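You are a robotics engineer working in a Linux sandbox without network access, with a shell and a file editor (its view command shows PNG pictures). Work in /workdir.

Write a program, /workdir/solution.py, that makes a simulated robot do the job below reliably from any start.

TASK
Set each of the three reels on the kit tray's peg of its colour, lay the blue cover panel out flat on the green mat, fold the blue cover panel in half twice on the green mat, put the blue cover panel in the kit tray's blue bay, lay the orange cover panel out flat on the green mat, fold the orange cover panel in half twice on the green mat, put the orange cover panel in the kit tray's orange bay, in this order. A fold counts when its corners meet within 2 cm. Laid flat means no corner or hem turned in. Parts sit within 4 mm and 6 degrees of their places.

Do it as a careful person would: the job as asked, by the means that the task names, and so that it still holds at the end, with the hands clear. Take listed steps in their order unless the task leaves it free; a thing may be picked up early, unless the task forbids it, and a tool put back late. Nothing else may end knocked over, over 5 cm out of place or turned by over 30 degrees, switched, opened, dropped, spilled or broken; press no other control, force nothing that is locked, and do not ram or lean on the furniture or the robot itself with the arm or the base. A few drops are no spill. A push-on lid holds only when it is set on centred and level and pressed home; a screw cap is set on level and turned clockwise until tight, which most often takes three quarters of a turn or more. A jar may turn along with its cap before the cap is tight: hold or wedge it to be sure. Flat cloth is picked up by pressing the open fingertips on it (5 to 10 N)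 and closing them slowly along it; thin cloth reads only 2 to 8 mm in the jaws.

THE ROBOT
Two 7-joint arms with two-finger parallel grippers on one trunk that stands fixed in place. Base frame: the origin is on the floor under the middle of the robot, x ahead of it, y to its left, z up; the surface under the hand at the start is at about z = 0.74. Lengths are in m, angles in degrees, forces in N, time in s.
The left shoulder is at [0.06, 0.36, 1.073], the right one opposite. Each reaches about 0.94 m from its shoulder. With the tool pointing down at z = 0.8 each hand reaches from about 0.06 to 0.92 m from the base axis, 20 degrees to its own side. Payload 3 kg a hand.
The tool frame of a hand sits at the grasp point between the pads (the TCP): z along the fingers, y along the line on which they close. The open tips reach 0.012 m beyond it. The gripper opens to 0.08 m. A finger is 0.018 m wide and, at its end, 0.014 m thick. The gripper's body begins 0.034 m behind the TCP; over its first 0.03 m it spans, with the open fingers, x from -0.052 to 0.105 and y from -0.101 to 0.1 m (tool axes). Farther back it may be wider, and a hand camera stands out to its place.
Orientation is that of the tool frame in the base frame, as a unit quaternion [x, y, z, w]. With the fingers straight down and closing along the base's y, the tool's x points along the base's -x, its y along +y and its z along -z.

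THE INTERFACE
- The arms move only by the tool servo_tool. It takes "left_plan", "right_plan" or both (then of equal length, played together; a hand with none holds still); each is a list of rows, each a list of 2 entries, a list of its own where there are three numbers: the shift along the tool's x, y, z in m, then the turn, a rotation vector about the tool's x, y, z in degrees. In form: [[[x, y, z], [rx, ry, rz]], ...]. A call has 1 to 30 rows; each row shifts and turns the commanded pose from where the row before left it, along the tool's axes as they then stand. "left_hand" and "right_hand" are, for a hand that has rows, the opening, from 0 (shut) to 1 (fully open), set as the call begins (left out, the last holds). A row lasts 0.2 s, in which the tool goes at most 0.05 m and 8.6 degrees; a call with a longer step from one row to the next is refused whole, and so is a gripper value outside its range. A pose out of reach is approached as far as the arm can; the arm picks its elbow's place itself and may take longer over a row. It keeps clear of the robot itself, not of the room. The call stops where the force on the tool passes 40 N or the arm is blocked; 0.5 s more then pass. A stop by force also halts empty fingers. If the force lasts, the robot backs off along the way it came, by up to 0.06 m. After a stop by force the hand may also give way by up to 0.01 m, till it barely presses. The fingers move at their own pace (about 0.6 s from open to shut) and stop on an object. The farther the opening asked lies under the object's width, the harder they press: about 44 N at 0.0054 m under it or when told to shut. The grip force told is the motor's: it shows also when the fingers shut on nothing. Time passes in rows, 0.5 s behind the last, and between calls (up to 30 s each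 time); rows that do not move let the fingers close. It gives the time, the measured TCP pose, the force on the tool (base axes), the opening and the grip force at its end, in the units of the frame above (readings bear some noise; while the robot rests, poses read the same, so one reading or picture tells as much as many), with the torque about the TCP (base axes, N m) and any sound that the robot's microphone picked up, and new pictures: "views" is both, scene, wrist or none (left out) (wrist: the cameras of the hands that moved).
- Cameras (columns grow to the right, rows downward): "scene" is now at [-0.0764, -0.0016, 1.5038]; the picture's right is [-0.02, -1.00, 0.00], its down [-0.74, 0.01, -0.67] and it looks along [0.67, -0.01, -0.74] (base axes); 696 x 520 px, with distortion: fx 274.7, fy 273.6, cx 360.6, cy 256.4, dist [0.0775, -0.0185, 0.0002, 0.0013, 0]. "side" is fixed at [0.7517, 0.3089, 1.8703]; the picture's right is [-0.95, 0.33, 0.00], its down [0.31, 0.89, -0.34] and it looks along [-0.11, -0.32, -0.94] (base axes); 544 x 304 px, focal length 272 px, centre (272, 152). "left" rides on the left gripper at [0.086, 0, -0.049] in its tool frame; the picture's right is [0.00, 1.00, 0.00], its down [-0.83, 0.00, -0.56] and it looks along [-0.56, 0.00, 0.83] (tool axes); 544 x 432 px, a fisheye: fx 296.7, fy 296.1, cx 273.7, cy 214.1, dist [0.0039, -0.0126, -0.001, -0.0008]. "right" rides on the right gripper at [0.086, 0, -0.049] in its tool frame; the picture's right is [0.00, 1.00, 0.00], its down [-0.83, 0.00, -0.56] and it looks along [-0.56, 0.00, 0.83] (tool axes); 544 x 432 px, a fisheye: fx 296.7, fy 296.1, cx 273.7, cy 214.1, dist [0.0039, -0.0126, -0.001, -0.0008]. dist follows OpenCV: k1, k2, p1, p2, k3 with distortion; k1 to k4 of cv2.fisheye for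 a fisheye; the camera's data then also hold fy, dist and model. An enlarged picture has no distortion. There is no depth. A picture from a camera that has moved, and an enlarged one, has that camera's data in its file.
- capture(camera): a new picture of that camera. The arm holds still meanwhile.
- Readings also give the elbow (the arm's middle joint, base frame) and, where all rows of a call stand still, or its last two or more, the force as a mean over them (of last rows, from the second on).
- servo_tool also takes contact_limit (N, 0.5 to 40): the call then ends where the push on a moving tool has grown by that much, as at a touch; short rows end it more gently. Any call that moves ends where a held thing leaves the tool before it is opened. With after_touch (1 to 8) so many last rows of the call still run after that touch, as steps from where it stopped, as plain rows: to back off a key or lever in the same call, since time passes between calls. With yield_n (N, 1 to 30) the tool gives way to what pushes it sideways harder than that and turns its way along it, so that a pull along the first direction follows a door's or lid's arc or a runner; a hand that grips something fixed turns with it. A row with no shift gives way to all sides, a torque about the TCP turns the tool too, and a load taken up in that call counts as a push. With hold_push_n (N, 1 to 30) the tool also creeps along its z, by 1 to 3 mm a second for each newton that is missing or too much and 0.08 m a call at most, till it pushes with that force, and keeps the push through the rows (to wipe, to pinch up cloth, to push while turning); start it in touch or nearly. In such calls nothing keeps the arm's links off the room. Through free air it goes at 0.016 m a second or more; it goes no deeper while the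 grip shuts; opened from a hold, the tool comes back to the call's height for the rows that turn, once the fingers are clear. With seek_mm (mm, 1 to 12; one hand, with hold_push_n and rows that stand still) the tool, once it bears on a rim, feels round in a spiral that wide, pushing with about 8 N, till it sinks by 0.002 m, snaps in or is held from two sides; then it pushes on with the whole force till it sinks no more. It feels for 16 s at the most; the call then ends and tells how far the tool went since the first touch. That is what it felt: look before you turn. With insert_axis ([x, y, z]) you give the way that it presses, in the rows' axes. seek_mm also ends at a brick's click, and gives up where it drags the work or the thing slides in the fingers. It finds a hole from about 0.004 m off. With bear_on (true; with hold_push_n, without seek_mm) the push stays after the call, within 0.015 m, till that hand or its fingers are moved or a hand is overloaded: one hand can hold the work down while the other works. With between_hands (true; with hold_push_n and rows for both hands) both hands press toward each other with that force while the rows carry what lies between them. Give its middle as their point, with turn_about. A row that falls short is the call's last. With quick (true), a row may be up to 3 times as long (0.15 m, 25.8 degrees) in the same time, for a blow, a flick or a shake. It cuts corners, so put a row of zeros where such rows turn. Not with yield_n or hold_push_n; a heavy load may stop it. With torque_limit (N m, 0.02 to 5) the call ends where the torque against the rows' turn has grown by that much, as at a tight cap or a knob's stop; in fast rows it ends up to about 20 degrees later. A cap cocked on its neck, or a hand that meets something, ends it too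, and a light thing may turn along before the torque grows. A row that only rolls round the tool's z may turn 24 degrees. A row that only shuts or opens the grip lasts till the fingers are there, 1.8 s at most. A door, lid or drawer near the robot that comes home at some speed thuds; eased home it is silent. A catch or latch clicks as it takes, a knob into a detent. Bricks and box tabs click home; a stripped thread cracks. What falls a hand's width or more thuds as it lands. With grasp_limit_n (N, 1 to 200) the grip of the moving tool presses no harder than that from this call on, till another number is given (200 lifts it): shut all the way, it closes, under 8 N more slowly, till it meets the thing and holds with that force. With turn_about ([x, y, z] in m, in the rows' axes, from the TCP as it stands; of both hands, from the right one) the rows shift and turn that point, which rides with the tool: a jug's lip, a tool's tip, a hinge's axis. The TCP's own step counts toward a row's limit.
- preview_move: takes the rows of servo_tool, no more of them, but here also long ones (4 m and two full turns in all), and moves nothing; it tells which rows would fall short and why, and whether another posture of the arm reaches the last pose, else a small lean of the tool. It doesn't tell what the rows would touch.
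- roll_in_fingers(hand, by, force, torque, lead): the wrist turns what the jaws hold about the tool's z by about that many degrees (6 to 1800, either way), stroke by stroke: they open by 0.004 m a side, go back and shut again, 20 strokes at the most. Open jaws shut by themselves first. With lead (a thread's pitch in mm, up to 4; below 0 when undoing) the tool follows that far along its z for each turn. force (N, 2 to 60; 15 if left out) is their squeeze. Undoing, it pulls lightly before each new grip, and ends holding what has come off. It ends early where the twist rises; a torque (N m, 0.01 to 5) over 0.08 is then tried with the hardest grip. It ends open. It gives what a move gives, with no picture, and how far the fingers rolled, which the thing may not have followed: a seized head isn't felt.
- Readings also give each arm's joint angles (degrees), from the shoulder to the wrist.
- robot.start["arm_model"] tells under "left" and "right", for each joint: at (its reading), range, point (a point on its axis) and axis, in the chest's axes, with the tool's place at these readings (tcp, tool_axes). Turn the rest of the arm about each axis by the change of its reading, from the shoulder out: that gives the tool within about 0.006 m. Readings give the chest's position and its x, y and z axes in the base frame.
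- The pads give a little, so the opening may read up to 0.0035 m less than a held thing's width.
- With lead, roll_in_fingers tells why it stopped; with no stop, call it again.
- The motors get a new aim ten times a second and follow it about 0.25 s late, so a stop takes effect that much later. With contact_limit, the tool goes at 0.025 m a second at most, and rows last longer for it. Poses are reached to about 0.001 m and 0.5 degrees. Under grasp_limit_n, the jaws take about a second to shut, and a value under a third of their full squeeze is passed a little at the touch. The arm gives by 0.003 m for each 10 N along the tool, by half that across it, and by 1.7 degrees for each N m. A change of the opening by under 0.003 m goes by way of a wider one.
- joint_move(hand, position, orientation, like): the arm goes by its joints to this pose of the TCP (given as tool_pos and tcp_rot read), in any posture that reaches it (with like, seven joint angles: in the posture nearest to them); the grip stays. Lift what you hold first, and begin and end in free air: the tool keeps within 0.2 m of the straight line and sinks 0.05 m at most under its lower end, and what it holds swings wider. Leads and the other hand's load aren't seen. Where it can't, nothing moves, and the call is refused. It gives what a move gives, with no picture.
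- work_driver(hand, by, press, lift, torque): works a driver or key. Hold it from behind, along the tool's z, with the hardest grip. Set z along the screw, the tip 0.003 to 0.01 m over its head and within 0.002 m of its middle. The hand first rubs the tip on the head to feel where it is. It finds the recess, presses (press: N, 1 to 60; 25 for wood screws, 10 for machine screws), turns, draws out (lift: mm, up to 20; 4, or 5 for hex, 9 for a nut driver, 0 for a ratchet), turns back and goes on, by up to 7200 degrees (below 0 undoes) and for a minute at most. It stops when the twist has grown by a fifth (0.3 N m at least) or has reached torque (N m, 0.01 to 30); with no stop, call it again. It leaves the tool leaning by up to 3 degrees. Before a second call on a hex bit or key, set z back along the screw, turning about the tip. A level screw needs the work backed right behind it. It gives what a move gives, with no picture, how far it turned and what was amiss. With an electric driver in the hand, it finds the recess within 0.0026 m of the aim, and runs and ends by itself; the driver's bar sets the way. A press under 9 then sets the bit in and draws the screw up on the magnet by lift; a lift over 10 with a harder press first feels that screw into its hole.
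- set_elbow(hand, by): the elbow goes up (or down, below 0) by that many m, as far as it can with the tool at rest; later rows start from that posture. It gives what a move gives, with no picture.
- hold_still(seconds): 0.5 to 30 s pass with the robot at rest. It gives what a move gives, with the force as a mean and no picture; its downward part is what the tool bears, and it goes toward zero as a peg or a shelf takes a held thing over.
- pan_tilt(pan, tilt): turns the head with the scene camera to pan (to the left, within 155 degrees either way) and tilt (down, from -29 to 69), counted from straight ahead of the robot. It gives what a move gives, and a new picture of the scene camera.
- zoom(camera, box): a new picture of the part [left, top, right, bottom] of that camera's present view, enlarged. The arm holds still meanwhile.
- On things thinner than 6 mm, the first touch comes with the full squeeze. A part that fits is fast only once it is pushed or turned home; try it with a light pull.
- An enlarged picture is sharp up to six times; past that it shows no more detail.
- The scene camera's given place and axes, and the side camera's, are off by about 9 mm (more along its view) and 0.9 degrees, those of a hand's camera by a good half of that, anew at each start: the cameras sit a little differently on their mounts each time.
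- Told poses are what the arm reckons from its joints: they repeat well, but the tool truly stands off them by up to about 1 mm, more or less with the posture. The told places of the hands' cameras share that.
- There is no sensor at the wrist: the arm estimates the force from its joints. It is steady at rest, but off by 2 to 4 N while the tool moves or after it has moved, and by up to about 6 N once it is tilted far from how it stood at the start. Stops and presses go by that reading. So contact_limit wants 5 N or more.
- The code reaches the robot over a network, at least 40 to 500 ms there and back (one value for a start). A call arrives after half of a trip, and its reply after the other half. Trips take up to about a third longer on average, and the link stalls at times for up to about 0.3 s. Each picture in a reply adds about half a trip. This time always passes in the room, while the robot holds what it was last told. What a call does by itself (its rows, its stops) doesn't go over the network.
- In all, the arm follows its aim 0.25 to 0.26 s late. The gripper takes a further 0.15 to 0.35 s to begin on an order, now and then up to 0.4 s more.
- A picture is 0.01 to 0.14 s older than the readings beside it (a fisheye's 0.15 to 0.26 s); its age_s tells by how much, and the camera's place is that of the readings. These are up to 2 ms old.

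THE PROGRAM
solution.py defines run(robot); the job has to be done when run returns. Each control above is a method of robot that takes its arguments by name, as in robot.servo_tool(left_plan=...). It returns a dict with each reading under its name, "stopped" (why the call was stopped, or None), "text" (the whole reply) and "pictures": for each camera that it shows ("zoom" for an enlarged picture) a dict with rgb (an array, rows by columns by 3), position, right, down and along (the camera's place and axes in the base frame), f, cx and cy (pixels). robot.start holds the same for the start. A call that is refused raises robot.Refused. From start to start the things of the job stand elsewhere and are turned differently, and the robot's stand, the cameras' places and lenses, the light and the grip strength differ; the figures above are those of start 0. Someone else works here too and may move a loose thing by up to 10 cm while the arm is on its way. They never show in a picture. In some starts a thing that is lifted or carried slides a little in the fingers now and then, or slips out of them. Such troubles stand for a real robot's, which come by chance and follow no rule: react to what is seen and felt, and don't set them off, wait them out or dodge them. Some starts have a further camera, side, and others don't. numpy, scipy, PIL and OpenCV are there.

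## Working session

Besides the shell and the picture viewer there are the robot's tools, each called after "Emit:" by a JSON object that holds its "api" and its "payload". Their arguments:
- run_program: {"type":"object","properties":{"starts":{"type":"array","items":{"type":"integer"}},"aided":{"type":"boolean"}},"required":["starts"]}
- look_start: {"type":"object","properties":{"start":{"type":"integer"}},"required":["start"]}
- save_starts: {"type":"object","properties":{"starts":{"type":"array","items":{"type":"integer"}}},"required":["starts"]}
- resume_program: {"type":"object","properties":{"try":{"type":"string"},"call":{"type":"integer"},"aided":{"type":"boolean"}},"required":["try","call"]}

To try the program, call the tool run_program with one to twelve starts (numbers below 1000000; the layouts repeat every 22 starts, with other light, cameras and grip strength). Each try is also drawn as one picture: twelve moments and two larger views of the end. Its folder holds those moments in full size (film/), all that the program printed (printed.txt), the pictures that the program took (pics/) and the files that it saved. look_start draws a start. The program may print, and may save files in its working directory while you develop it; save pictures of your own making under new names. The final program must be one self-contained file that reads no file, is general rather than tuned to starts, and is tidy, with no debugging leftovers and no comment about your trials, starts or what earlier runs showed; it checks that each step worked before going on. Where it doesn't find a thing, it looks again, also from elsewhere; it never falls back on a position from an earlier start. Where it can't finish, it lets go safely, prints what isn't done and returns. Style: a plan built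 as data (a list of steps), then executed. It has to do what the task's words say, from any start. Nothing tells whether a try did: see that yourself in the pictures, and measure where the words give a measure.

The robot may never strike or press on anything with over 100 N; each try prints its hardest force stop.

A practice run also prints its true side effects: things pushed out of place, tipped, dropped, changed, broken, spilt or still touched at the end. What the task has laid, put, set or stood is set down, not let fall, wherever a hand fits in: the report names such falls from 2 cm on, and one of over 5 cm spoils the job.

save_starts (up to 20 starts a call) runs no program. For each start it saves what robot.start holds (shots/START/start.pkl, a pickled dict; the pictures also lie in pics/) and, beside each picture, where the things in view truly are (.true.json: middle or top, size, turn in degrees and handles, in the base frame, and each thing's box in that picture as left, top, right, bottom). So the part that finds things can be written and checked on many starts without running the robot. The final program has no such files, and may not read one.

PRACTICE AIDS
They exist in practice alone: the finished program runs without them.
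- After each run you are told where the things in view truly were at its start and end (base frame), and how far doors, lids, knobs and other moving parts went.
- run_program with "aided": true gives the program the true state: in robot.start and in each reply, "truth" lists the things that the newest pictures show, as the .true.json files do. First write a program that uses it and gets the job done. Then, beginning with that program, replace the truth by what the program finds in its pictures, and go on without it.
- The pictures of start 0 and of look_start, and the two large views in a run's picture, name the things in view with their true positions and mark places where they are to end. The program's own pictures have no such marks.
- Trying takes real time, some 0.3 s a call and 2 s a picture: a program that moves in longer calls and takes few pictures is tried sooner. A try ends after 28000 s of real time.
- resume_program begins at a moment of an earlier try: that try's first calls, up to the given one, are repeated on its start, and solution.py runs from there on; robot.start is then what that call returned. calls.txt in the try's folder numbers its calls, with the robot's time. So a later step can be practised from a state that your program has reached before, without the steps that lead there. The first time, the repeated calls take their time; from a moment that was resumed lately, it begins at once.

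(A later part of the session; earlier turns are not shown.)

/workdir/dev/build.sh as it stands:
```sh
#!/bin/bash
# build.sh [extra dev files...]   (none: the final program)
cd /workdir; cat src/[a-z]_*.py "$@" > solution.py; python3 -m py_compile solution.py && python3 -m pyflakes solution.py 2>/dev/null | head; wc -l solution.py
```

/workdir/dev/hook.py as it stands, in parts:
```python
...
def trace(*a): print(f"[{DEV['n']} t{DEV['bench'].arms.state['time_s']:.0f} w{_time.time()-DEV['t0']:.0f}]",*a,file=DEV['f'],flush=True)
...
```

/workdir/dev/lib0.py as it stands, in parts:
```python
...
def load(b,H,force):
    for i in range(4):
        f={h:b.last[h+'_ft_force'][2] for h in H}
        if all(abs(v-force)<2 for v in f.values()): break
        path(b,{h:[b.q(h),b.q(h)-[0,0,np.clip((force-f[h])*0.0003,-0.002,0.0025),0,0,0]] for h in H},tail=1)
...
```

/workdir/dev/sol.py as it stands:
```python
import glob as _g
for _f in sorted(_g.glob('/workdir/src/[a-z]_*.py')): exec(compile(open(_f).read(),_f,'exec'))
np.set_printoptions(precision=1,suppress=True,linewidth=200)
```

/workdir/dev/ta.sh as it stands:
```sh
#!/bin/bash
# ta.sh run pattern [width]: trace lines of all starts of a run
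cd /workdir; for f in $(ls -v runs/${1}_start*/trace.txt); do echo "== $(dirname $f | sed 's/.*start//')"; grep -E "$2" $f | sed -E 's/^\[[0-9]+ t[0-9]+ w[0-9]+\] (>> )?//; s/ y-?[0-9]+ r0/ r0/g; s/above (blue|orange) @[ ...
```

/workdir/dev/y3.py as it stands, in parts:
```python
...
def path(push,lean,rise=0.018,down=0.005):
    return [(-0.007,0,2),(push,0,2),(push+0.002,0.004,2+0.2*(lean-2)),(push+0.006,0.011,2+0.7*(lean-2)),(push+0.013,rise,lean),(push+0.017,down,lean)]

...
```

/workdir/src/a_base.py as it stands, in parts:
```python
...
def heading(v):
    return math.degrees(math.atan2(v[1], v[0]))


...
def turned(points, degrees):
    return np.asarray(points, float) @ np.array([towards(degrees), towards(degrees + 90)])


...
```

Emit:
{"api": "run_program", "payload": {"starts": [1,2,3,5,7,8,11,14,15,17,18,20], "aided": true}}

```text
start 1: the program ran to its end; ended at 832 s after 469 calls; force stops 0; side effects: none; picture: runs/077_start1/film.png
truly, at the start (base frame, m): kit tray middle [0.573, -0.367, 0.777], turned -100.0 degrees; orange thread reel middle [0.483, 0.008, 0.767], turned 112.0 degrees; blue thread reel middle [0.779, -0.116, 0.765], turned -84.0 degrees; elastic reel middle [0.687, -0.154, 0.757], turned 28.0 degrees; blue cover panel middle [0.36, 0.196, 0.739], its own corners [[0.226, 0.366, 0.705], [0.232, 0.026, 0.718], [0.503, 0.03, 0.742], [0.488, 0.371, 0.742]], 100% lying open; green mat top [0.44, -0.135, 0.742], turned -90.0 degrees; kit tray's blue bay top [0.459, -0.348, 0.746], turned -100.0 degrees; orange cover panel middle [0.593, 0.208, 0.741], its own corners [[0.777, 0.072, 0.74], [0.693, 0.402, 0.74], [0.418, 0.341, 0.743], [0.502, 0.011, 0.742]], 100% lying open; kit tray's orange bay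 top [0.687, -0.386, 0.745], turned -100.0 degrees
truly, at the end (base frame, m): kit tray middle [0.57, -0.367, 0.777], turned -101.0 degrees; orange thread reel middle [0.555, -0.444, 0.792], turned 104.0 degrees; blue thread reel middle [0.584, -0.291, 0.793], turned -83.0 degrees; elastic reel middle [0.569, -0.367, 0.785], turned 59.0 degrees; blue cover panel middle [0.452, -0.374, 0.758], its own corners [[0.514, -0.338, 0.746], [0.517, -0.296, 0.759], [0.473, -0.288, 0.747], [0.49, -0.342, 0.746]], 24% lying open; green mat top [0.44, -0.135, 0.742], turned -90.0 degrees; kit tray's blue bay top [0.456, -0.345, 0.746], turned -101.0 degrees; orange cover panel middle [0.68, -0.383, 0.749], its own corners [[0.589, -0.453, 0.745], [0.603, -0.458, 0.745], [0.6, -0.447, 0.747], [0.615, -0.452, 0.746]], 26% lying open; kit tray's orange bay top [0.683, -0.388, 0.745], turned -101.0 degrees

start 2: the program ran to its end; ended at 461 s after 240 calls; force stops 2, the hardest at 40 N; side effects: none; picture: runs/077_start2/film.png
truly, at the start (base frame, m): kit tray middle [0.556, -0.322, 0.775], turned 68.0 degrees; orange thread reel middle [0.707, -0.012, 0.765], turned -157.0 degrees; blue thread reel middle [0.518, 0.053, 0.767], turned -137.0 degrees; elastic reel middle [0.524, -0.054, 0.759], turned 80.0 degrees; blue cover panel middle [0.36, 0.404, 0.739], its own corners [[0.219, 0.562, 0.695], [0.236, 0.224, 0.735], [0.516, 0.25, 0.744], [0.473, 0.589, 0.741]], 100% lying open; green mat top [0.44, 0.065, 0.742], turned -90.0 degrees; kit tray's blue bay top [0.663, -0.365, 0.744], turned 68.0 degrees; orange cover panel middle [0.611, 0.384, 0.741], its own corners [[0.788, 0.239, 0.74], [0.721, 0.573, 0.74], [0.443, 0.525,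 0.742], [0.511, 0.191, 0.742]], 100% lying open; kit tray's orange bay top [0.449, -0.279, 0.744], turned 68.0 degrees
truly, at the end (base frame, m): kit tray middle [0.532, -0.328, 0.775], turned -97.0 degrees; orange thread reel middle [0.524, -0.405, 0.791], turned 34.0 degrees; blue thread reel middle [0.541, -0.251, 0.791], turned 55.0 degrees; elastic reel middle [0.532, -0.328, 0.783], turned -80.0 degrees; blue cover panel middle [0.371, -0.034, 0.743], its own corners [[0.223, 0.044, 0.73], [0.232, 0.04, 0.732], [0.512, 0.047, 0.742], [0.502, 0.05, 0.743]], 52% lying open; green mat top [0.44, 0.065, 0.742], turned -90.0 degrees; kit tray's blue bay top [0.417, -0.315, 0.744], turned -97.0 degrees; orange cover panel middle [0.728, 0.374, 0.74], its own corners [[0.861, 0.187, 0.74], [0.884, 0.528, 0.74], [0.603, 0.554, 0.741], [0.58, 0.215, 0.742]], 100% lying open; kit tray's orange bay top [0.647, -0.341, 0.744], turned -97.0 degrees
dry 0.28 0.28: a move was stopped in row 6 (right hand): the arm was blocked (forearm on something outside); the commanded pose is now the measured one
dry 0.28 0: a move was stopped in row 6 (right hand): the arm was blocked (forearm on something outside); the commanded pose is now the measured one
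dry 0 0: a move was stopped in row 6 (right hand): the arm was blocked (forearm on something outside); the commanded pose is now the measured one
dry 0.17 0.17: a move was stopped in row 6 (right hand): the arm was blocked (forearm on something outside); the commanded pose is now the measured one
fold the blue panel in half again: a move was stopped in row 5 (right hand): the arm was blocked (forearm on something outside); the commanded pose is now the measured one

start 3: the program ran to its end; ended at 761 s after 380 calls; force stops 2, the hardest at 40 N; side effects: none; picture: runs/077_start3/film.png
truly, at the start (base frame, m): kit tray middle [0.55, -0.21, 0.777], turned -4.0 degrees; orange thread reel middle [0.819, -0.009, 0.765], turned -60.0 degrees; blue thread reel middle [0.723, 0.074, 0.765], turned 174.0 degrees; elastic reel middle [0.781, -0.124, 0.757], turned 43.0 degrees; blue cover panel middle [0.46, 0.274, 0.739], its own corners [[0.326, 0.45, 0.714], [0.33, 0.109, 0.714], [0.597, 0.103, 0.742], [0.594, 0.445, 0.742]], 100% lying open; green mat top [0.54, -0.035, 0.742], turned -90.0 degrees; kit tray's blue bay top [0.542, -0.325, 0.746], turned -4.0 degrees; orange cover panel middle [0.687, 0.26, 0.741], its own corners [[0.863, 0.114, 0.74], [0.798, 0.449, 0.74], [0.52, 0.402, 0.743], [0.585, 0.068, 0.742]], 100% lying open; kit tray's orange bay top [0.557, -0.094, 0.746], turned -4.0 degrees
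truly, at the end (base frame, m): kit tray middle [0.547, -0.206, 0.777], turned -2.0 degrees; orange thread reel middle [0.625, -0.21, 0.793], turned -55.0 degrees; blue thread reel middle [0.468, -0.203, 0.793], turned 177.0 degrees; elastic reel middle [0.547, -0.207, 0.785], turned 7.0 degrees; blue cover panel middle [0.541, -0.32, 0.752], its own corners [[0.462, -0.244, 0.748], [0.465, -0.272, 0.751], [0.472, -0.239, 0.746], [0.463, -0.25, 0.747]], 25% lying open; green mat top [0.54, -0.035, 0.742], turned -90.0 degrees; kit tray's blue bay top [0.542, -0.322, 0.746], turned -2.0 degrees; orange cover panel middle [0.545, -0.094, 0.751], its own corners [[0.633, -0.162, 0.746], [0.625, -0.163, 0.747], [0.62, -0.164, 0.747], [0.619, -0.148, 0.748]], 25% lying open; kit tray's orange bay top [0.552, -0.091, 0.746], turned -2.0 degrees

start 5: the program ran to its end; ended at 295 s after 172 calls; force stops 1, the hardest at 40 N; side effects: sk blue is still touched; picture: runs/077_start5/film.png
truly, at the start (base frame, m): kit tray middle [0.591, -0.384, 0.775], turned 96.0 degrees; orange thread reel middle [0.84, -0.034, 0.765], turned -39.0 degrees; blue thread reel middle [0.811, -0.141, 0.765], turned -64.0 degrees; elastic reel middle [0.573, -0.107, 0.759], turned 40.0 degrees; blue cover panel middle [0.472, 0.314, 0.74], its own corners [[0.322, 0.482, 0.723], [0.337, 0.142, 0.737], [0.618, 0.15, 0.744], [0.598, 0.491, 0.741]], 100% lying open; green mat top [0.54, -0.035, 0.742], turned -90.0 degrees; kit tray's blue bay top [0.706, -0.372, 0.744], turned 96.0 degrees; orange cover panel middle [0.741, 0.312, 0.741], its own corners [[0.843, 0.107, 0.74], [0.92, 0.439, 0.74], [0.647, 0.51, 0.741], [0.57, 0.178, 0.741]], 100% lying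 open; kit tray's orange bay top [0.476, -0.396, 0.744], turned 96.0 degrees
truly, at the end (base frame, m): kit tray middle [0.542, -0.371, 0.775], turned -90.0 degrees; orange thread reel middle [0.542, -0.448, 0.791], turned 135.0 degrees; blue thread reel middle [0.541, -0.292, 0.791], turned 116.0 degrees; elastic reel middle [0.542, -0.37, 0.783], turned -151.0 degrees; blue cover panel middle [0.461, 0.508, 0.93], its own corners [[0.462, 0.563, 0.821], [0.481, 0.508, 1.154], [0.555, 0.543, 0.919], [0.428, 0.495, 0.74]], 16% lying open; green mat top [0.54, -0.035, 0.742], turned -90.0 degrees; kit tray's blue bay top [0.427, -0.371, 0.744], turned -90.0 degrees; orange cover panel middle [0.844, 0.333, 0.74], its own corners [[0.955, 0.133, 0.74], [1.016, 0.469, 0.74], [0.739, 0.526, 0.741], [0.68, 0.191, 0.74]], 100% lying open; kit tray's orange bay top [0.658, -0.37, 0.744], turned -90.0 degrees
fold the blue panel in half again: the blue panel is not to be seen

start 7: the program ran to its end; ended at 451 s after 216 calls; force stops 1, the hardest at 40 N; side effects: none; picture: runs/077_start7/film.png
truly, at the start (base frame, m): kit tray middle [0.491, -0.407, 0.775], turned 106.0 degrees; orange thread reel middle [0.509, -0.159, 0.767], turned 70.0 degrees; blue thread reel middle [0.547, -0.031, 0.767], turned -47.0 degrees; elastic reel middle [0.657, -0.113, 0.757], turned 174.0 degrees; blue cover panel middle [0.362, 0.304, 0.74], its own corners [[0.224, 0.468, 0.702], [0.232, 0.128, 0.732], [0.512, 0.144, 0.743], [0.482, 0.484, 0.741]], 100% lying open; green mat top [0.44, -0.035, 0.742], turned -90.0 degrees; kit tray's blue bay top [0.602, -0.376, 0.744], turned 106.0 degrees; orange cover panel middle [0.615, 0.27, 0.741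], its own corners [[0.791, 0.124, 0.74], [0.726, 0.459, 0.74], [0.448, 0.412, 0.742], [0.513, 0.078, 0.742]], 100% lying open; kit tray's orange bay top [0.38, -0.438, 0.744], turned 106.0 degrees
truly, at the end (base frame, m): kit tray middle [0.503, -0.404, 0.775], turned -82.0 degrees; orange thread reel middle [0.514, -0.481, 0.791], turned -111.0 degrees; blue thread reel middle [0.492, -0.326, 0.791], turned 123.0 degrees; elastic reel middle [0.503, -0.403, 0.783], turned -20.0 degrees; blue cover panel middle [0.43, -0.038, 0.744], its own corners [[0.275, 0.115, 0.742], [0.292, -0.192, 0.742], [0.574, -0.187, 0.742], [0.557, 0.122, 0.744]], 93% lying open; green mat top [0.44, -0.035, 0.742], turned -90.0 degrees; kit tray's blue bay top [0.388, -0.42, 0.744], turned -82.0 degrees; orange cover panel middle [0.725, 0.278, 0.74], its own corners [[0.858, 0.09, 0.74], [0.882, 0.431, 0.74], [0.601, 0.458, 0.742], [0.577, 0.119, 0.742]], 100% lying open; kit tray's orange bay top [0.617, -0.388, 0.744], turned -82.0 degrees
fold the blue panel in half: a move was stopped in row 1 (left hand): the force on the tool passed its limit at 40 N (the readings are from after the stop); the commanded pose is now the measured one
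fold the blue panel in half: the blue panel does not lie open

start 8: the program ran to its end; ended at 685 s after 384 calls; force stops 1, the hardest at 40 N; side effects: none; picture: runs/077_start8/film.png
truly, at the start (base frame, m): kit tray middle [0.598, -0.368, 0.775], turned -91.0 degrees; orange thread reel middle [0.756, -0.038, 0.765], turned -32.0 degrees; blue thread reel middle [0.804, -0.129, 0.765], turned -44.0 degrees; elastic reel middle [0.602, -0.143, 0.759], turned -58.0 degrees; blue cover panel middle [0.476, 0.296, 0.741], its own corners [[0.338, 0.479, 0.739], [0.328, 0.138, 0.728], [0.606, 0.119, 0.742], [0.619, 0.46, 0.741]], 100% lying open; green mat top [0.54, -0.035, 0.742], turned -90.0 degrees; kit tray's blue bay top [0.483, -0.366, 0.744], turned -91.0 degrees; orange cover panel middle [0.737, 0.227, 0.741], its own corners [[0.856, 0.031, 0.74], [0.904, 0.368, 0.74], [0.627, 0.416, 0.741], [0.578, 0.079, 0.742]], 100% lying open; kit tray's orange bay top [0.714, -0.369, 0.744], turned -91.0 degrees
truly, at the end (base frame, m): kit tray middle [0.601, -0.37, 0.775], turned -91.0 degrees; orange thread reel middle [0.599, -0.449, 0.791], turned -27.0 degrees; blue thread reel middle [0.602, -0.293, 0.791], turned -47.0 degrees; elastic reel middle [0.6, -0.371, 0.783], turned -22.0 degrees; blue cover panel middle [0.485, -0.37, 0.749], its own corners [[0.553, -0.286, 0.744], [0.537, -0.288, 0.751], [0.567, -0.3, 0.744], [0.554, -0.295, 0.745]], 27% lying open; green mat top [0.54, -0.035, 0.742], turned -90.0 degrees; kit tray's blue bay top [0.485, -0.368, 0.744], turned -91.0 degrees; orange cover panel middle [0.707, -0.36, 0.748], its own corners [[0.629, -0.442, 0.744], [0.643, -0.441, 0.746], [0.638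, -0.437, 0.746], [0.652, -0.441, 0.747]], 26% lying open; kit tray's orange bay top [0.716, -0.373, 0.744], turned -91.0 degrees
set reel 1 of 3 on its peg: the jaws missed the black reel

start 11: the program ran to its end; ended at 592 s after 345 calls; force stops 0; side effects: none; picture: runs/077_start11/film.png
truly, at the start (base frame, m): kit tray middle [0.582, -0.393, 0.775], turned -100.0 degrees; orange thread reel middle [0.435, -0.108, 0.767], turned -1.0 degrees; blue thread reel middle [0.738, -0.027, 0.765], turned -67.0 degrees; elastic reel middle [0.585, -0.076, 0.759], turned -107.0 degrees; blue cover panel middle [0.424, 0.368, 0.74], its own corners [[0.282, 0.547, 0.737], [0.279, 0.206, 0.731], [0.558, 0.194, 0.743], [0.562, 0.535, 0.741]], 100% lying open; green mat top [0.49, 0.015, 0.742], turned -90.0 degrees; kit tray's blue bay top [0.468, -0.373, 0.744], turned -100.0 degrees; orange cover panel middle [0.666, 0.338, 0.741], its own corners [[0.862, 0.22, 0.741], [0.748, 0.541, 0.74], [0.48, 0.454, 0.742], [0.595, 0.133, 0.742]], 100% lying open; kit tray's orange bay top [0.696, -0.413, 0.744], turned -100.0 degrees
truly, at the end (base frame, m): kit tray middle [0.58, -0.395, 0.775], turned -100.0 degrees; orange thread reel middle [0.567, -0.472, 0.791], turned 2.0 degrees; blue thread reel middle [0.593, -0.319, 0.791], turned -72.0 degrees; elastic reel middle [0.58, -0.395, 0.783], turned -100.0 degrees; blue cover panel middle [0.468, -0.373, 0.75], its own corners [[0.555, -0.308, 0.745], [0.517, -0.318, 0.761], [0.547, -0.305, 0.744], [0.543, -0.297, 0.746]], 26% lying open; green mat top [0.49, 0.015, 0.742], turned -90.0 degrees; kit tray's blue bay top [0.466, -0.375, 0.744], turned -100.0 degrees; orange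 cover panel middle [0.697, -0.4, 0.749], its own corners [[0.61, -0.46, 0.744], [0.611, -0.455, 0.746], [0.609, -0.466, 0.746], [0.633, -0.47, 0.746]], 27% lying open; kit tray's orange bay top [0.694, -0.415, 0.744], turned -100.0 degrees

start 14: the program ran to its end; ended at 692 s after 340 calls; force stops 2, the hardest at 40 N; side effects: none; picture: runs/077_start14/film.png
truly, at the start (base frame, m): kit tray middle [0.602, -0.393, 0.775], turned 93.0 degrees; orange thread reel middle [0.777, -0.067, 0.765], turned -29.0 degrees; blue thread reel middle [0.713, -0.091, 0.765], turned 73.0 degrees; elastic reel middle [0.508, -0.112, 0.759], turned -9.0 degrees; blue cover panel middle [0.42, 0.364, 0.74], its own corners [[0.278, 0.543, 0.733], [0.278, 0.202, 0.725], [0.555, 0.191, 0.744], [0.558, 0.532, 0.742]], 100% lying open; green mat top [0.49, 0.015, 0.742], turned -90.0 degrees; kit tray's blue bay top [0.717, -0.387, 0.744], turned 93.0 degrees; orange cover panel middle [0.695, 0.357, 0.741], its own corners [[0.871, 0.211, 0.74], [0.806, 0.545, 0.74], [0.528, 0.499, 0.743], [0.593, 0.166, 0.742]], 100% lying open; kit tray's orange bay top [0.487, -0.398, 0.744], turned 93.0 degrees
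truly, at the end (base frame, m): kit tray middle [0.605, -0.396, 0.775], turned 93.0 degrees; orange thread reel middle [0.601, -0.317, 0.791], turned -34.0 degrees; blue thread reel middle [0.609, -0.473, 0.791], turned 117.0 degrees; elastic reel middle [0.605, -0.395, 0.783], turned -5.0 degrees; blue cover panel middle [0.717, -0.381, 0.748], its own corners [[0.642, -0.459, 0.744], [0.67, -0.471, 0.749], [0.637, -0.445, 0.744], [0.644, -0.451, 0.745]], 27% lying open; green mat top [0.49, 0.015, 0.742], turned -90.0 degrees; kit tray's blue bay top [0.72, -0.39, 0.744], turned 93.0 degrees; orange cover panel middle [0.488, -0.412, 0.748], its own corners [[0.551, -0.324, 0.745], [0.545, -0.326, 0.745], [0.547, -0.322, 0.746], [0.534, -0.328, 0.746]], 26% lying open; kit tray's orange bay top [0.489, -0.402, 0.744], turned 93.0 degrees

start 15: the program ran to its end; ended at 785 s after 374 calls; force stops 0; side effects: none; picture: runs/077_start15/film.png
truly, at the start (base frame, m): kit tray middle [0.496, -0.183, 0.777], turned -173.0 degrees; orange thread reel middle [0.796, 0.03, 0.765], turned -173.0 degrees; blue thread reel middle [0.691, -0.184, 0.765], turned 1.0 degrees; elastic reel middle [0.761, -0.151, 0.757], turned 135.0 degrees; blue cover panel middle [0.415, 0.367, 0.739], its own corners [[0.269, 0.511, 0.688], [0.305, 0.177, 0.74], [0.583, 0.226, 0.74], [0.514, 0.56, 0.741]], 100% lying open; green mat top [0.49, 0.015, 0.742], turned -90.0 degrees; kit tray's blue bay top [0.481, -0.069, 0.747], turned -173.0 degrees; orange cover panel middle [0.656, 0.342, 0.741], its own corners [[0.824, 0.187, 0.74], [0.777, 0.524, 0.74], [0.497, 0.493, 0.742], [0.544, 0.156, 0.742]], 100% lying open; kit tray's orange bay top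 [0.511, -0.298, 0.745], turned -173.0 degrees
truly, at the end (base frame, m): kit tray middle [0.494, -0.189, 0.777], turned -170.0 degrees; orange thread reel middle [0.417, -0.203, 0.793], turned -178.0 degrees; blue thread reel middle [0.571, -0.177, 0.793], turned -155.0 degrees; elastic reel middle [0.494, -0.19, 0.785], turned 144.0 degrees; blue cover panel middle [0.472, -0.08, 0.751], its own corners [[0.565, -0.134, 0.748], [0.559, -0.12, 0.751], [0.559, -0.136, 0.747], [0.567, -0.126, 0.747]], 27% lying open; green mat top [0.49, 0.015, 0.742], turned -90.0 degrees; kit tray's blue bay top [0.474, -0.075, 0.747], turned -170.0 degrees; orange cover panel middle [0.525, -0.298, 0.749], its own corners [[0.434, -0.236, 0.746], [0.432, -0.251, 0.746], [0.43, -0.249, 0.747], [0.431, -0.266, 0.747]], 26% lying open; kit tray's orange bay top [0.514, -0.303, 0.745], turned -170.0 degrees
truly, parts that move: top grey cabinet drawer slides from 0 (shut) to 315 (open) mm: 0 at the start, 0 to 0 on the way, 0 at the end

start 17: the program ran to its end; ended at 598 s after 362 calls; force stops 0; side effects: none; picture: runs/077_start17/film.png
truly, at the start (base frame, m): kit tray middle [0.625, -0.348, 0.775], turned 113.0 degrees; orange thread reel middle [0.471, -0.077, 0.767], turned -53.0 degrees; blue thread reel middle [0.546, 0.022, 0.767], turned -169.0 degrees; elastic reel middle [0.592, -0.112, 0.759], turned -14.0 degrees; blue cover panel middle [0.406, 0.358, 0.739], its own corners [[0.272, 0.517, 0.691], [0.283, 0.178, 0.731], [0.561, 0.203, 0.744], [0.521, 0.542, 0.742]], 99% lying open; green mat top [0.49, 0.015, 0.742], turned -90.0 degrees; kit tray's blue bay top [0.731, -0.304, 0.744], turned 113.0 degrees; orange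 cover panel middle [0.642, 0.355, 0.741], its own corners [[0.763, 0.161, 0.74], [0.807, 0.499, 0.74], [0.529, 0.543, 0.742], [0.485, 0.205, 0.743]], 100% lying open; kit tray's orange bay top [0.518, -0.393, 0.744], turned 113.0 degrees
truly, at the end (base frame, m): kit tray middle [0.628, -0.353, 0.775], turned 113.0 degrees; orange thread reel middle [0.597, -0.281, 0.791], turned -49.0 degrees; blue thread reel middle [0.659, -0.425, 0.791], turned -151.0 degrees; elastic reel middle [0.628, -0.352, 0.783], turned -16.0 degrees; blue cover panel middle [0.737, -0.303, 0.749], its own corners [[0.703, -0.406, 0.746], [0.717, -0.399, 0.752], [0.708, -0.398, 0.744], [0.703, -0.403, 0.745]], 26% lying open; green mat top [0.49, 0.015, 0.742], turned -90.0 degrees; kit tray's blue bay top [0.734, -0.308, 0.744], turned 113.0 degrees; orange cover panel middle [0.522, -0.4, 0.748], its own corners [[0.555, -0.292, 0.745], [0.538, -0.296, 0.745], [0.561, -0.304, 0.746], [0.53, -0.305, 0.746]], 26% lying open; kit tray's orange bay top [0.521, -0.398, 0.744], turned 113.0 degrees
truly, parts that move: top grey cabinet drawer slides from 0 (shut) to 315 (open) mm: 0 at the start, 0 to 0 on the way, 0 at the end
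set reel 3 of 3 on its peg: the jaws missed the blue reel
lay the orange panel out flat on the mat: the fingers did not get hold of the cloth

start 18: the program ran to its end; ended at 713 s after 418 calls; force stops 0; side effects: none; picture: runs/077_start18/film.png
truly, at the start (base frame, m): kit tray middle [0.573, -0.461, 0.775], turned 93.0 degrees; orange thread reel middle [0.721, -0.237, 0.765], turned -95.0 degrees; blue thread reel middle [0.789, -0.08, 0.765], turned 156.0 degrees; elastic reel middle [0.707, -0.064, 0.757], turned -94.0 degrees; blue cover panel middle [0.401, 0.231, 0.738], its own corners [[0.272, 0.398, 0.693], [0.281, 0.058, 0.713], [0.547, 0.068, 0.742], [0.524, 0.409, 0.741]], 98% lying open; green mat top [0.49, -0.085, 0.742], turned -90.0 degrees; kit tray's blue bay top [0.688, -0.454, 0.744], turned 93.0 degrees; orange cover panel middle [0.664, 0.266, 0.741], its own corners [[0.789, 0.074, 0.74], [0.827, 0.413, 0.74], [0.548, 0.452, 0.741], [0.51, 0.113, 0.743]], 100% lying open; kit tray's orange bay top [0.458, -0.467, 0.744], turned 93.0 degrees
truly, at the end (base frame, m): kit tray middle [0.571, -0.465, 0.775], turned 93.0 degrees; orange thread reel middle [0.568, -0.388, 0.791], turned -102.0 degrees; blue thread reel middle [0.576, -0.543, 0.791], turned 153.0 degrees; elastic reel middle [0.572, -0.466, 0.783], turned -63.0 degrees; blue cover panel middle [0.684, -0.461, 0.749], its own corners [[0.617, -0.545, 0.744], [0.638, -0.537, 0.752], [0.623, -0.55, 0.744], [0.629, -0.554, 0.744]], 26% lying open; green mat top [0.49, -0.085, 0.742], turned -90.0 degrees; kit tray's blue bay top [0.687, -0.459, 0.744], turned 93.0 degrees; orange cover panel middle [0.455, -0.477, 0.747], its own corners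 [[0.521, -0.394, 0.744], [0.515, -0.392, 0.745], [0.517, -0.384, 0.744], [0.499, -0.408, 0.75]], 27% lying open; kit tray's orange bay top [0.456, -0.472, 0.744], turned 93.0 degrees
truly, parts that move: top grey cabinet drawer slides from 0 (shut) to 315 (open) mm: 0 at the start, 0 to 0 on the way, 0 at the end
set reel 2 of 3 on its peg: the jaws missed the black reel
put the tray back: the hand met something at the tray's wall

start 20: the program ran to its end; ended at 673 s after 392 calls; force stops 0; side effects: none; picture: runs/077_start20/film.png
truly, at the start (base frame, m): kit tray middle [0.696, -0.395, 0.775], turned 117.0 degrees; orange thread reel middle [0.836, -0.127, 0.765], turned 139.0 degrees; blue thread reel middle [0.882, 0.098, 0.765], turned 132.0 degrees; elastic reel middle [0.647, -0.013, 0.759], turned -49.0 degrees; blue cover panel middle [0.505, 0.322, 0.739], its own corners [[0.377, 0.501, 0.711], [0.387, 0.162, 0.699], [0.638, 0.148, 0.742], [0.643, 0.489, 0.742]], 99% lying open; green mat top [0.59, 0.015, 0.742], turned -90.0 degrees; kit tray's blue bay top [0.799, -0.343, 0.744], turned 117.0 degrees; orange cover panel middle [0.8, 0.329, 0.741], its own corners [[0.999, 0.216, 0.74], [0.878, 0.534, 0.74], [0.612, 0.441, 0.742], [0.733, 0.122, 0.742]], 100% lying open; kit tray's orange bay top [0.593, -0.447, 0.744], turned 117.0 degrees
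truly, at the end (base frame, m): kit tray middle [0.699, -0.383, 0.775], turned 118.0 degrees; orange thread reel middle [0.663, -0.313, 0.791], turned 145.0 degrees; blue thread reel middle [0.736, -0.451, 0.791], turned 130.0 degrees; elastic reel middle [0.7, -0.382, 0.783], turned -51.0 degrees; blue cover panel middle [0.804, -0.327, 0.747], its own corners [[0.769, -0.43, 0.745], [0.79, -0.422, 0.752], [0.772, -0.429, 0.744], [0.787, -0.432, 0.746]], 27% lying open; green mat top [0.59, 0.015, 0.742], turned -90.0 degrees; kit tray's blue bay top [0.801, -0.329, 0.744], turned 118.0 degrees; orange cover panel middle [0.606, -0.446, 0.756], its own corners [[0.579, -0.364, 0.744], [0.632, -0.366, 0.745], [0.66, -0.375, 0.744], [0.606, -0.347, 0.755]], 25% lying open; kit tray's orange bay top [0.597, -0.436, 0.744], turned 118.0 degrees
```

```bash
cd /workdir; dev/build.sh; cp solution.py dev/sol_077.py; python dev/t17.py 077; dev/ta.sh 077 'False|== dry|TROUBLE|STOP|fold1' 150
```

```text
1320 solution.py
  1 b -33,-12| -21,  6| -22,  7| M37  -36,-12| -22, -0| -19, -0| M40   -1, 45| -47, 48| -23, -3| M67   -2, 42| -48, 46| -23, -5| M67 depth:.03,end:.019
  1 o -14, -1|  -3,  5| -13,  3| M14  -14,  1|   0,  2| -10,  0| M14  -15, -2|  10,  6|  -3,  6| M26  -14,  0|  10,  8|  -5, 10| M25 depth:.036,end:.015
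  3 b -13, -3|  -1, -5|  -8, -2| M13  -17, -1|  -5, -8|  -6, -6| M17  -28, -6|   5,-10|  -7, -2| M34  -28, -5|   6, -9|  -6, -1| M35 depth:.03,end:.019
  3 o -15, -1|   1,  7|  -5,  2| M19  -16, -4|   1,  4|  -3, -1| M19  -19, -1|  -1, 11|  -0,  3| M22  -16, -1|  -2, 13|  -1,  5| M20 depth:.036,end:.015
  5 b  21,-55|  93,-19| -32,-68| M418  ------------------------------  ------------------------------  ------------------------------ depth:.036,end:.021
  8 b -12, -5|   4, -3|  -4, -2| M17  -14, -5|   4,-10|   1, -8| M20  -17, -1|  15,-14|   1, -9| M35  -15, -3|  15,-15|   1, -9| M33 depth:.036,end:.021
  8 o -12,  0|  -1,  8|  -7,  3| M14  -11, -4|  -1,  5|  -3, -3| M14  -15,  2|  10,  5|  -4,  6| M25  -14,  2|   9,  5|  -5,  5| M23 depth:.03,end:.013
 11 b -33,-16| -12,  4| -19,  7| M40  -34,-17| -16,  0| -19,  5| M42  -39,-16|  -9,  1| -14, 10| M45  -37,-15|  -8,  0| -13,  9| M43 depth:.03,end:.019
 11 o -17, -4|  -4,  3| -11,  1| M18  -23, -2|  -4,  4|  -7, -3| M24  -27,  1|  -6, -4|  -2,-10| M27  -26, -0|  -2, -5|  -1,-11| M27 depth:.036,end:.015
 14 b -13, -3|   2, -5|  -5, -1| M16  -29,  7|  -9, -1|  -9, -1| M30  -27, 14|  -6,-18|  -3, -8| M38  -26, 15|  -5,-13|  -3, -8| M35 depth:.036,end:.021
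 14 o -13, -5|   1,  0|  -6, -4| M15  -14, -9|   6, -4|  -3, -6| M20  -17, -4|   2,  1|  -3, -1| M20  -14, -5|   3, -2|  -2, -4| M17 depth:.03,end:.013
 15 b -15, -4|   1,  0|  -9,  3| M19  -15, -4|  -4, -5|  -6, -1| M17  -15, -3|   1, -6|  -6,  3| M17  -13, -4|   1, -6|  -7,  4| M15 depth:.03,end:.019
 15 o -13, -2|  -3,  5| -13,  3| M14  -12, -3|  -1,  4|  -9,  2| M14  -17, -1|  11, -8|  -2, -4| M29  -15,  1|  12, -8|  -2, -2| M28 depth:.036,end:.015
 17 b -16, -4| -17,  5| -14,  5| M19  -20, -4| -17,  2|  -9,  1| M22  -14, -2|  -9, -4|   0, -3| M15  -15, -2|  -8, -6|  -1, -3| M16 depth:.036,end:.021
 17 o -12, -2|  -6,  6| -16,  4| M17  -27,  5|  -9, 11| -15,  7| M27  -32, 11|  -4, 13| -19, 15| M34  -29, 11|  -1, 14| -19, 17| M31 depth:.03,end:.013
 18 b -12, -6| -12,  2| -16,  3| M16  -15, -5| -18,  2| -17,  4| M18  -26, -7|  -5,  5| -11, 10| M27  -22, -8|  -5,  5| -11, 10| M25 depth:.03,end:.019
 18 o -17,-21|  -9,  2| -10, -2| M28  -21,-24|  -5, -2|  -7, -6| M32  -20,-24|   2,-10|  -1,-10| M31  -19,-24|   4,-11|  -2, -8| M31 depth:.036,end:.015
 20 b -16, -5|  -0, -1| -12,  4| M19  -26,  2| -10,  2| -15,  5| M28  -28,  5|  -8,  3| -17, 10| M29  -22,  2|  -4,  1| -16, 10| M23 depth:.036,end:.021
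 20 o -11, -3|   2,  4|  -3, -2| M15  -17,  2|  -0,  6|  -3,  0| M17  -34, 52| -63, 46| -18, 19| M78  -34, 50| -65, 47| -20, 20| M80 depth:.03,end:.013
== 1
== dry 0.28 0.28 True elbow-wall 0.17 elbowz 1.12
== dry 0.28 0 True elbow-wall 0.19 elbowz 1.21
== dry 0 0 True elbow-wall 0.28 elbowz 1.21
== dry 0.17 0.17 True elbow-wall 0.26 elbowz 1.19
fold1 near -6,12 far -4,-1 ang 2.1 top13
STOP scoop row 1 (right hand): the held thing left the tool; the commanded pose  l:-49,157,16 r0.47 F1 w16.1 r:-44,22,16 r0.42 F1 w16.1
fold1 near -6,5 far -6,-3 ang 6.5 top15
== 2
STOP fold_again row 6 (right hand): the arm was blocked (forearm on something outside l:-75,-19,133 r0.44 F-0 w2.0 r:-76,-150,132 r0.41 F0 w2.0
fold_again TROUBLE a move was stopped in row 6 (right hand): the arm was blocked (forearm on something outside); the commanded pose is now the measure
== dry 0.28 0.28 False elbow-wall 0.11 elbowz 1.29
STOP fold_again row 6 (right hand): the arm was blocked (forearm on something outside l:-72,-18,135 r0.44 F-1 w2.0 r:-72,-151,136 r0.41 F-1 w2.0
fold_again TROUBLE a move was stopped in row 6 (right hand): the arm was blocked (forearm on something outside); the commanded pose is now the measure
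== dry 0.28 0 False elbow-wall 0.11 elbowz 1.29
STOP fold_again row 6 (right hand): the arm was blocked (forearm on something outside l:-71,-18,136 r0.44 F-1 w2.0 r:-71,-151,135 r0.41 F0 w2.0
fold_again TROUBLE a move was stopped in row 6 (right hand): the arm was blocked (forearm on something outside); the commanded pose is now the measure
== dry 0 0 False elbow-wall 0.11 elbowz 1.29
STOP fold_again row 6 (right hand): the arm was blocked (forearm on something outside l:-74,-18,133 r0.44 F0 w2.0 r:-75,-151,133 r0.41 F1 w2.0
fold_again TROUBLE a move was stopped in row 6 (right hand): the arm was blocked (forearm on something outside); the commanded pose is now the measure
== dry 0.17 0.17 False elbow-wall 0.12 elbowz 1.29
STOP sink row 2 (left hand): the force on the tool passed its limit at 40 N (th l:-124,4,15 r0.39 F5 w39.0 r:128,-1,15 r0.66 F2 w38.6
STOP pinch row 2 (left hand): the force on the tool passed its limit at 40 N (th l:-124,3,15 r0.39 F0 w2.0 r:128,-1,15 r0.66 F2 w2.0
fold1 near -6,7 far -5,0 ang 0.8 top12
STOP fold_again row 5 (right hand): the arm was blocked (forearm on something outside l:-90,-38,125 r0.44 F-1 w2.0 r:-88,-168,125 r0.39 F1 w2.0
fold_again TROUBLE a move was stopped in row 5 (right hand): the arm was blocked (forearm on something outside); the commanded pose is now the measure
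STOP recover row 3 (right hand): the arm was blocked (arm near the robot's body);  l:-130,-36,125 r0.42 F0 w2.0 r:-127,-168,127 r0.36 F1 w2.0
== fold the blue panel in half again False elbow-wall 0.12 elbowz 1.28
== 3
STOP mount_reel row 3 (right hand): it sank and bears again, or is held from two side r:9,-173,54 r0.51 F2 w48.9
STOP mount_reel row 3 (right hand): it sank and bears again, or is held from two side r:-70,-168,68 r0.44 F1 w35.6
STOP slide row 10 (right hand): the force on the tool passed its limit at 40 N ( r:-11,81,15 r0.62 F1 w79.8
STOP pinch row 2 (left hand): the force on the tool passed its limit at 40 N (th l:-129,11,16 r0.52 F1 w1.8 r:123,13,14 r0.69 F2 w1.8
fold1 near -7,6 far -7,1 ang 1.0 top12
STOP scoop row 1 (right hand): the held thing left the tool; the commanded pose  l:-48,69,16 r0.54 F1 w12.5 r:-43,-66,16 r0.51 F3 w13.3
fold1 near -6,4 far -6,-2 ang 6.3 top16
STOP scoop row 1 (left hand): the held thing left the tool; the commanded pose i l:-41,78,16 r0.54 F1 w13.5 r:-26,-56,16 r0.53 F4 w13.8
== 5
STOP mount_reel row 3 (right hand): it sank and bears again, or is held from two side r:51,-348,52 r0.53 F0 w49.6
STOP slide row 20 (right hand): the force on the tool passed its limit at 40 N ( r:-14,-44,15 r0.54 F-0 w80.0
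fold1 near -4,7 far -3,-8 ang 1.8 top14
see_from_above TROUBLE the blue panel is not to be seen 
fold_again TROUBLE the blue panel is not to be seen 
== fold the blue panel in half again False elbow-wall 0.14 elbowz 1.15
== 7
== dry 0.28 0.28 True elbow-wall 0.13 elbowz 1.16
== dry 0.28 0 True elbow-wall 0.21 elbowz 1.22
== dry 0 0 True elbow-wall 0.20 elbowz 1.21
== dry 0.17 0.17 True elbow-wall 0.17 elbowz 1.19
STOP fold_once row 1 (left hand): the force on the tool passed its limit at 40 N (th l:-132,-4,15 r0.47 F3 w1.8 r:119,3,15 r0.60 F2 w1.8
fold_once TROUBLE a move was stopped in row 1 (left hand): the force on the tool passed its limit at 40 N (the readings are from after the stop); the 
fold_once TROUBLE the blue panel does not lie open 
== fold the blue panel in half False elbow-wall 0.30 elbowz 1.25
== 8
take_reel TROUBLE the jaws missed the black reel r:61,-108,29 r0.58 F-0 w0.0
mount_reel TROUBLE the jaws missed the black reel r:61,-108,29 r0.58 F-0 w0.0
STOP slide row 22 (right hand): the force on the tool passed its limit at 40 N ( r:-3,-57,15 r0.55 F1 w79.7
fold1 near -7,5 far -7,0 ang 0.6 top13
STOP scoop row 1 (right hand): the held thing left the tool; the commanded pose  l:-42,69,17 r0.55 F3 w11.6 r:-36,-66,16 r0.51 F0 w16.1
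fold1 near -7,3 far -7,-3 ang 6.5 top15
STOP scoop row 1 (right hand): the held thing left the tool; the commanded pose  l:-44,77,16 r0.54 F2 w17.4 r:-29,-58,17 r0.52 F-1 w16.6
== 11
STOP mount_reel row 3 (right hand): it sank and bears again, or is held from two side r:103,-330,65 r0.53 F-1 w35.4
fold1 near -7,6 far -7,-1 ang 1.2 top13
fold1 near -5,6 far -6,-2 ang 7.4 top16
== 14
STOP slide row 16 (right hand): the force on the tool passed its limit at 40 N ( r:-12,15,15 r0.57 F1 w80.1
fold1 near -6,6 far -5,0 ang 0.0 top13
STOP scoop row 1 (right hand): the held thing left the tool; the commanded pose  l:-41,22,16 r0.51 F-1 w8.8 r:-36,-114,16 r0.47 F-1 w9.5
STOP slide row 25 (right hand): the force on the tool passed its limit at 40 N ( r:-12,-94,15 r0.50 F-2 w79.8
fold1 near -6,6 far -5,-2 ang 6.5 top16
STOP scoop row 1 (right hand): the held thing left the tool; the commanded pose  l:-43,27,15 r0.50 F-1 w12.3 r:-32,-108,17 r0.48 F1 w11.9
== 15
STOP mount_reel row 3 (right hand): it sank and bears again, or is held from two side r:81,-188,68 r0.54 F-0 w34.5
STOP mount_reel row 3 (right hand): it sank and bears again, or is held from two side r:-81,-210,67 r0.39 F0 w35.4
fold1 near -7,6 far -7,0 ang 0.6 top13
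STOP scoop row 1 (left hand): the held thing left the tool; the commanded pose i l:-48,24,16 r0.50 F4 w12.1 r:-43,-112,16 r0.47 F1 w13.1
fold1 near -6,4 far -6,-2 ang 6.3 top15
== 17
take_reel TROUBLE the jaws missed the blue reel r:56,9,42 r0.62 F2 w0.0
mount_reel TROUBLE the jaws missed the blue reel r:56,9,42 r0.62 F2 w0.0
fold1 near -7,6 far -5,0 ang 0.4 top13
STOP scoop row 1 (left hand): the held thing left the tool; the commanded pose i l:-41,26,16 r0.50 F0 w16.8 r:-40,-112,16 r0.47 F-0 w18.2
peel TROUBLE the fingers did not get hold of the cloth r:2,252,15 r0.76 F0 w0.0
draw_onto_mat TROUBLE the fingers did not get hold of the cloth r:2,252,15 r0.76 F0 w0.0
fold1 near -6,4 far -7,-2 ang 6.3 top16
STOP scoop row 1 (left hand): the held thing left the tool; the commanded pose i l:-38,27,16 r0.51 F2 w10.2 r:-29,-108,16 r0.48 F1 w9.2
== 18
take_reel TROUBLE the jaws missed the black reel r:216,21,25 r0.71 F1 w0.0
mount_reel TROUBLE the jaws missed the black reel r:216,21,25 r0.71 F1 w0.0
fold1 near -6,8 far -5,0 ang 1.2 top13
fold1 near -11,26 far -4,-2 ang 11.4 top16
shift_tray TROUBLE the hand met something at the tray's wall r:189,-437,36 r0.64 F1 w20.5
== 20
fold1 near -6,5 far -7,-1 ang 0.6 top13
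STOP scoop row 1 (left hand): the held thing left the tool; the commanded pose i l:-41,20,16 r0.59 F-0 w13.3 r:-38,-116,16 r0.56 F2 w17.5
fold1 near -7,4 far -6,-2 ang 5.9 top15
```

```bash
cd /workdir; cat > dev/t19.py <<'E'
import sys,pickle,glob,re; sys.path.insert(0,'dev')
exec(open('dev/sol.py').read())
# absolute motion of the four corners along the packet (x) during the scoop
for d in sorted(glob.glob(f'runs/{sys.argv[1]}_start*'),key=lambda d:int(d.split('start')[1])):
    L=pickle.load(open(d+'/log.pkl','rb')); tr=open(d+'/trace.txt').read(); k=0
    for i,e in enumerate(L):
        if e['tag'][0]!='_pinned': continue
        col=('blue','orange')[min(k,1)]; k+=1
        l,r=np.array(e['state']['left_tool_pos']),np.array(e['state']['right_tool_pos']); yaw=heading(l-r)-90
        def C(e):
            t={t['name']:t for t in e['truth']}.get(col+' cover panel'); C=np.array(t['own_corners']); return (C[[2,3,0,1]] if col=='orange' else C),t['top_z']
        C0,top=C(L[i-1]); out=[]
        for f in L[i:i+4]:
            D=turned((C(f)[0]-C0)[:,:2],-yaw)*1000; out.append(' '.join('%3.0f'%x for x in D[:,0])+' w%2.0f,%2.0f'%(f['state']['left_gripper_width']*1000,f['state']['right_gripper_width']*1000))
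        v=re.search(r"VARIANT %s .*depth': ([\d.]+)"%col,tr)
        print('%3s'%d.split('start')[1],col[0],v.group(1)[3:] if v else '','top%2.0f'%(top*1000-742),' | '.join(out),L[i]['file'][3:6])
E
python dev/t19.py 077; dev/ta.sh 077 'hang w|overhangs' 60 | tr '\n' ' ' | sed 's/==/\n==/g'; echo; grep -E "risen|jm r" runs/077_start2/trace.txt | tail -12
```

```text
  1 b 3 top19   0  -1   0   0 w38,38 |   0  -1   0  -0 w24,24 |   1  -2   0   3 w12,12 |   4   1   3   7 w10, 8 263
  1 o 36 top24   0  -1   0  -0 w44,43 |   1  -1   0   1 w26,26 |  -1  -3   0  -0 w 9, 9 |  -1  -1   2   2 w 2, 2 404
  3 b 3 top20   0   0   0   0 w38,39 |   0   1   0   0 w22,24 |   3   2   1   6 w 9, 7 |   9   5   5  11 w 3, 3 191
  3 o 36 top31   0  -0   0   0 w44,44 |  -1  -0   0   0 w27,27 |   0  -0   0   2 w11,10 |   1   0   0   2 w 7, 3 327
  8 b 36 top20   0  -1   0   0 w44,44 |  -2  -2   0   0 w27,27 |   0  -1   0   6 w12,16 |   0  -2   0   5 w 3,10 191
  8 o 3 top26  -1  -1   0  -1 w38,37 |  -1  -2   0  -1 w23,24 |   3   6   2   6 w10, 9 |   9   9   8  12 w 3, 2 318
 11 b 3 top22   0   1   0   1 w38,38 |   0   1   0   0 w24,24 |   1   2   0   1 w12,10 |   4   3   0   4 w 8, 4 164
 11 o 36 top37  -2  -3   0  -1 w44,44 |  -2  -2   0   0 w28,25 |   3  -1   1   6 w10,10 |   1  -5   1   4 w 2, 4 292
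 14 b 36 top20   1   0   0   0 w44,44 |   1  -1   0   0 w24,26 |  10  -1   1   6 w 9,10 |  16   0   5  12 w 2, 4 174
 14 o 3 top26  -2   0   0   0 w38,38 |  -1   0   0   0 w24,27 |  -3  -3   0   0 w10,10 |  -5  -5   0  -1 w 3, 2 299
 15 b 3 top20   0  -1   0   0 w38,37 |   0  -1   0   0 w24,24 |   3   4   0   6 w10, 9 |   8   8   3  11 w 4, 3 191
 15 o 36 top22  -0  -0   0  -0 w44,43 |   1   1   0   1 w25,30 |  -3  -2   0  -1 w 9,10 |   0   1   2   4 w 2, 3 321
 17 b 36 top19   0  -1   0   0 w44,44 |  -2  -3   0   0 w27,27 |  -1  -1   1   3 w 9,12 |   1  -3   1   6 w 7, 9 172
 17 o 3 top24   0  -1   0   0 w38,38 |   0  -4   0  -0 w24,27 |   4  -7   1   5 w10, 9 |   8  -7   4   9 w 3, 3 320
 18 b 3 top22   0   0   0   1 w38,38 |   1   1   0   0 w24,24 |   2   1   0   2 w12,10 |   6   3   0   5 w 9, 4 201
 18 o 36 top22  -1  -0   0   0 w44,43 |  -1   0   0   0 w27,27 |  -2  -3   0   0 w 8,10 |  -2  -4   1   1 w 2, 4 367
 20 b 36 top21   0   0   0   0 w44,44 |   1  -1   0   0 w29,27 |   8   2   0   6 w 8, 8 |  11   1   1   8 w 3, 4 185
 20 o 3 top21  -1  -1  -0   0 w38,38 |  -0  -2  -0   0 w22,25 |  -1  -7  -2  -1 w12,13 |   2  -4  -1   2 w10, 4 327

== 1 overhangs 18,18 overhangs 18,18 overhangs 18,18 overhangs 18,18 overhangs 20,12 hang w 9,8 202,80,135,186 open 0. l[44,46,20,70,-9,56,-29] r overhangs 19,9 hang w 2,2 139,124,122,102 MAX 40  l[44,47,21,67,-10,57,-28] 
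== 2 overhangs 18,18 overhangs 18,18 overhangs 18,18 overhangs 18,18 overhangs 19,11 
== 3 overhangs 20,11 hang w 3,2 138,111,152,132 MAX 54  l[48,43,13,73,-3,54,-30]  overhangs 18,10 hang w 2,3 146,138,127,98 MAX 63  l[50,43,12,73,-1,54,-31] r 
== 5 overhangs 18,11 
== 7 overhangs 18,18 overhangs 18,18 overhangs 18,18 overhangs 18,18 
== 8 overhangs 19,11 hang w 3,10 129,100,148,133 MAX 53  l[47,45,14,70,-3,55,-33] overhangs 17,8 hang w 3,2 154,135,137,114 MAX 50  l[49,41,12,76,-1,53,-33]  
== 11 overhangs 22,12 hang w 7,3 138,81,133,125 MAX 79  l[45,45,13,69,-1,56,-36] r overhangs 20,10 hang w 2,4 150,139,136,103 MAX 49  l[42,43,15,72,-3,55,-36]  
== 14 overhangs 19,10 hang w 2,3 135,85,149,136 MAX 84  l[43,40,12,78,0,52,-37] r[ overhangs 17,9 hang w 3,2 140,125,124,108 MAX 44  l[42,40,14,78,-1,53,-38]  
== 15 overhangs 19,10 hang w 4,3 137,106,151,128 MAX 65  l[43,42,16,75,-3,54,-35]  overhangs 18,10 hang w 2,3 140,122,121,103 MAX 42  l[46,45,11,68,-1,56,-33]  
== 17 overhangs 18,9 hang w 2,8 134,108,127,133 MAX 40  l[40,40,16,78,-3,52,-37]  overhangs 17,8 hang w 3,3 140,121,138,102 MAX 38  l[41,39,15,79,-1,52,-37]  
== 18 overhangs 19,11 hang w 8,4 142,110,139,131 MAX 49  l[51,46,12,68,-3,56,-30]  overhangs 22,9 hang w 2,3 138,124,124,102 MAX 40  l[50,47,14,66,-4,56,-29]  
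== 20 overhangs 19,11 hang w 3,4 136,101,139,121 MAX 51  l[47,43,9,72,0,54,-32] r[ overhangs 17,9 hang w 9,4 153,166,165,112 MAX 73  l[45,44,12,72,0,55,-36] r 
[145 t268 w311] jm r [12, -14, 1, 120, 0, 75, -58] [0.0609, -0.3589, 1.3999] err 0,0,0
[148 t277 w320] jm r [-56, 20, 72, 157, -66, 9, -11] [0.1981, -0.4242, 1.3619] err -0,0,0
[151 t286 w327] >> risen l[-21,37,60,152,-122,34,54] r[-24,32,58,156,-129,29,59]
[166 t312 w350] jm r [12, -14, 0, 120, 0, 75, -58] [0.0609, -0.3592, 1.4001] err -0,1,0
[188 t352 w404] jm r [57, 39, 2, 93, -1, 48, -31] [0.202, -0.1369, 1.2651] err -0,1,1
[194 t366 w440] jm r [13, -14, 0, 120, 0, 75, -58] [0.0619, -0.3599, 1.3999] err -0,-0,0
[199 t371 w447] jm r [39, 36, 0, 95, 7, 55, -144] [0.2579, -0.2008, 1.2779] err 0,-1,0
[213 t402 w520] jm r [13, -14, 0, 120, 0, 74, -57] [0.0611, -0.36, 1.4] err -0,-1,0
[216 t410 w526] jm r [55, 15, 1, 118, -15, 70, -26] [0.151, -0.229, 1.3581] err 0,-0,0
[219 t414 w531] jm r [-30, 2, 67, 161, 46, 3, -98] [0.137, -0.317, 1.3878] err -0,0,-0
[222 t426 w547] >> risen l[91,28,-30,162,-2,-26,-24] r[-31,33,60,158,-131,31,57]
[238 t457 w639] jm r [12, -14, 0, 120, 0, 74, -57] [0.062, -0.3592, 1.4002] err -0,-0,0
```

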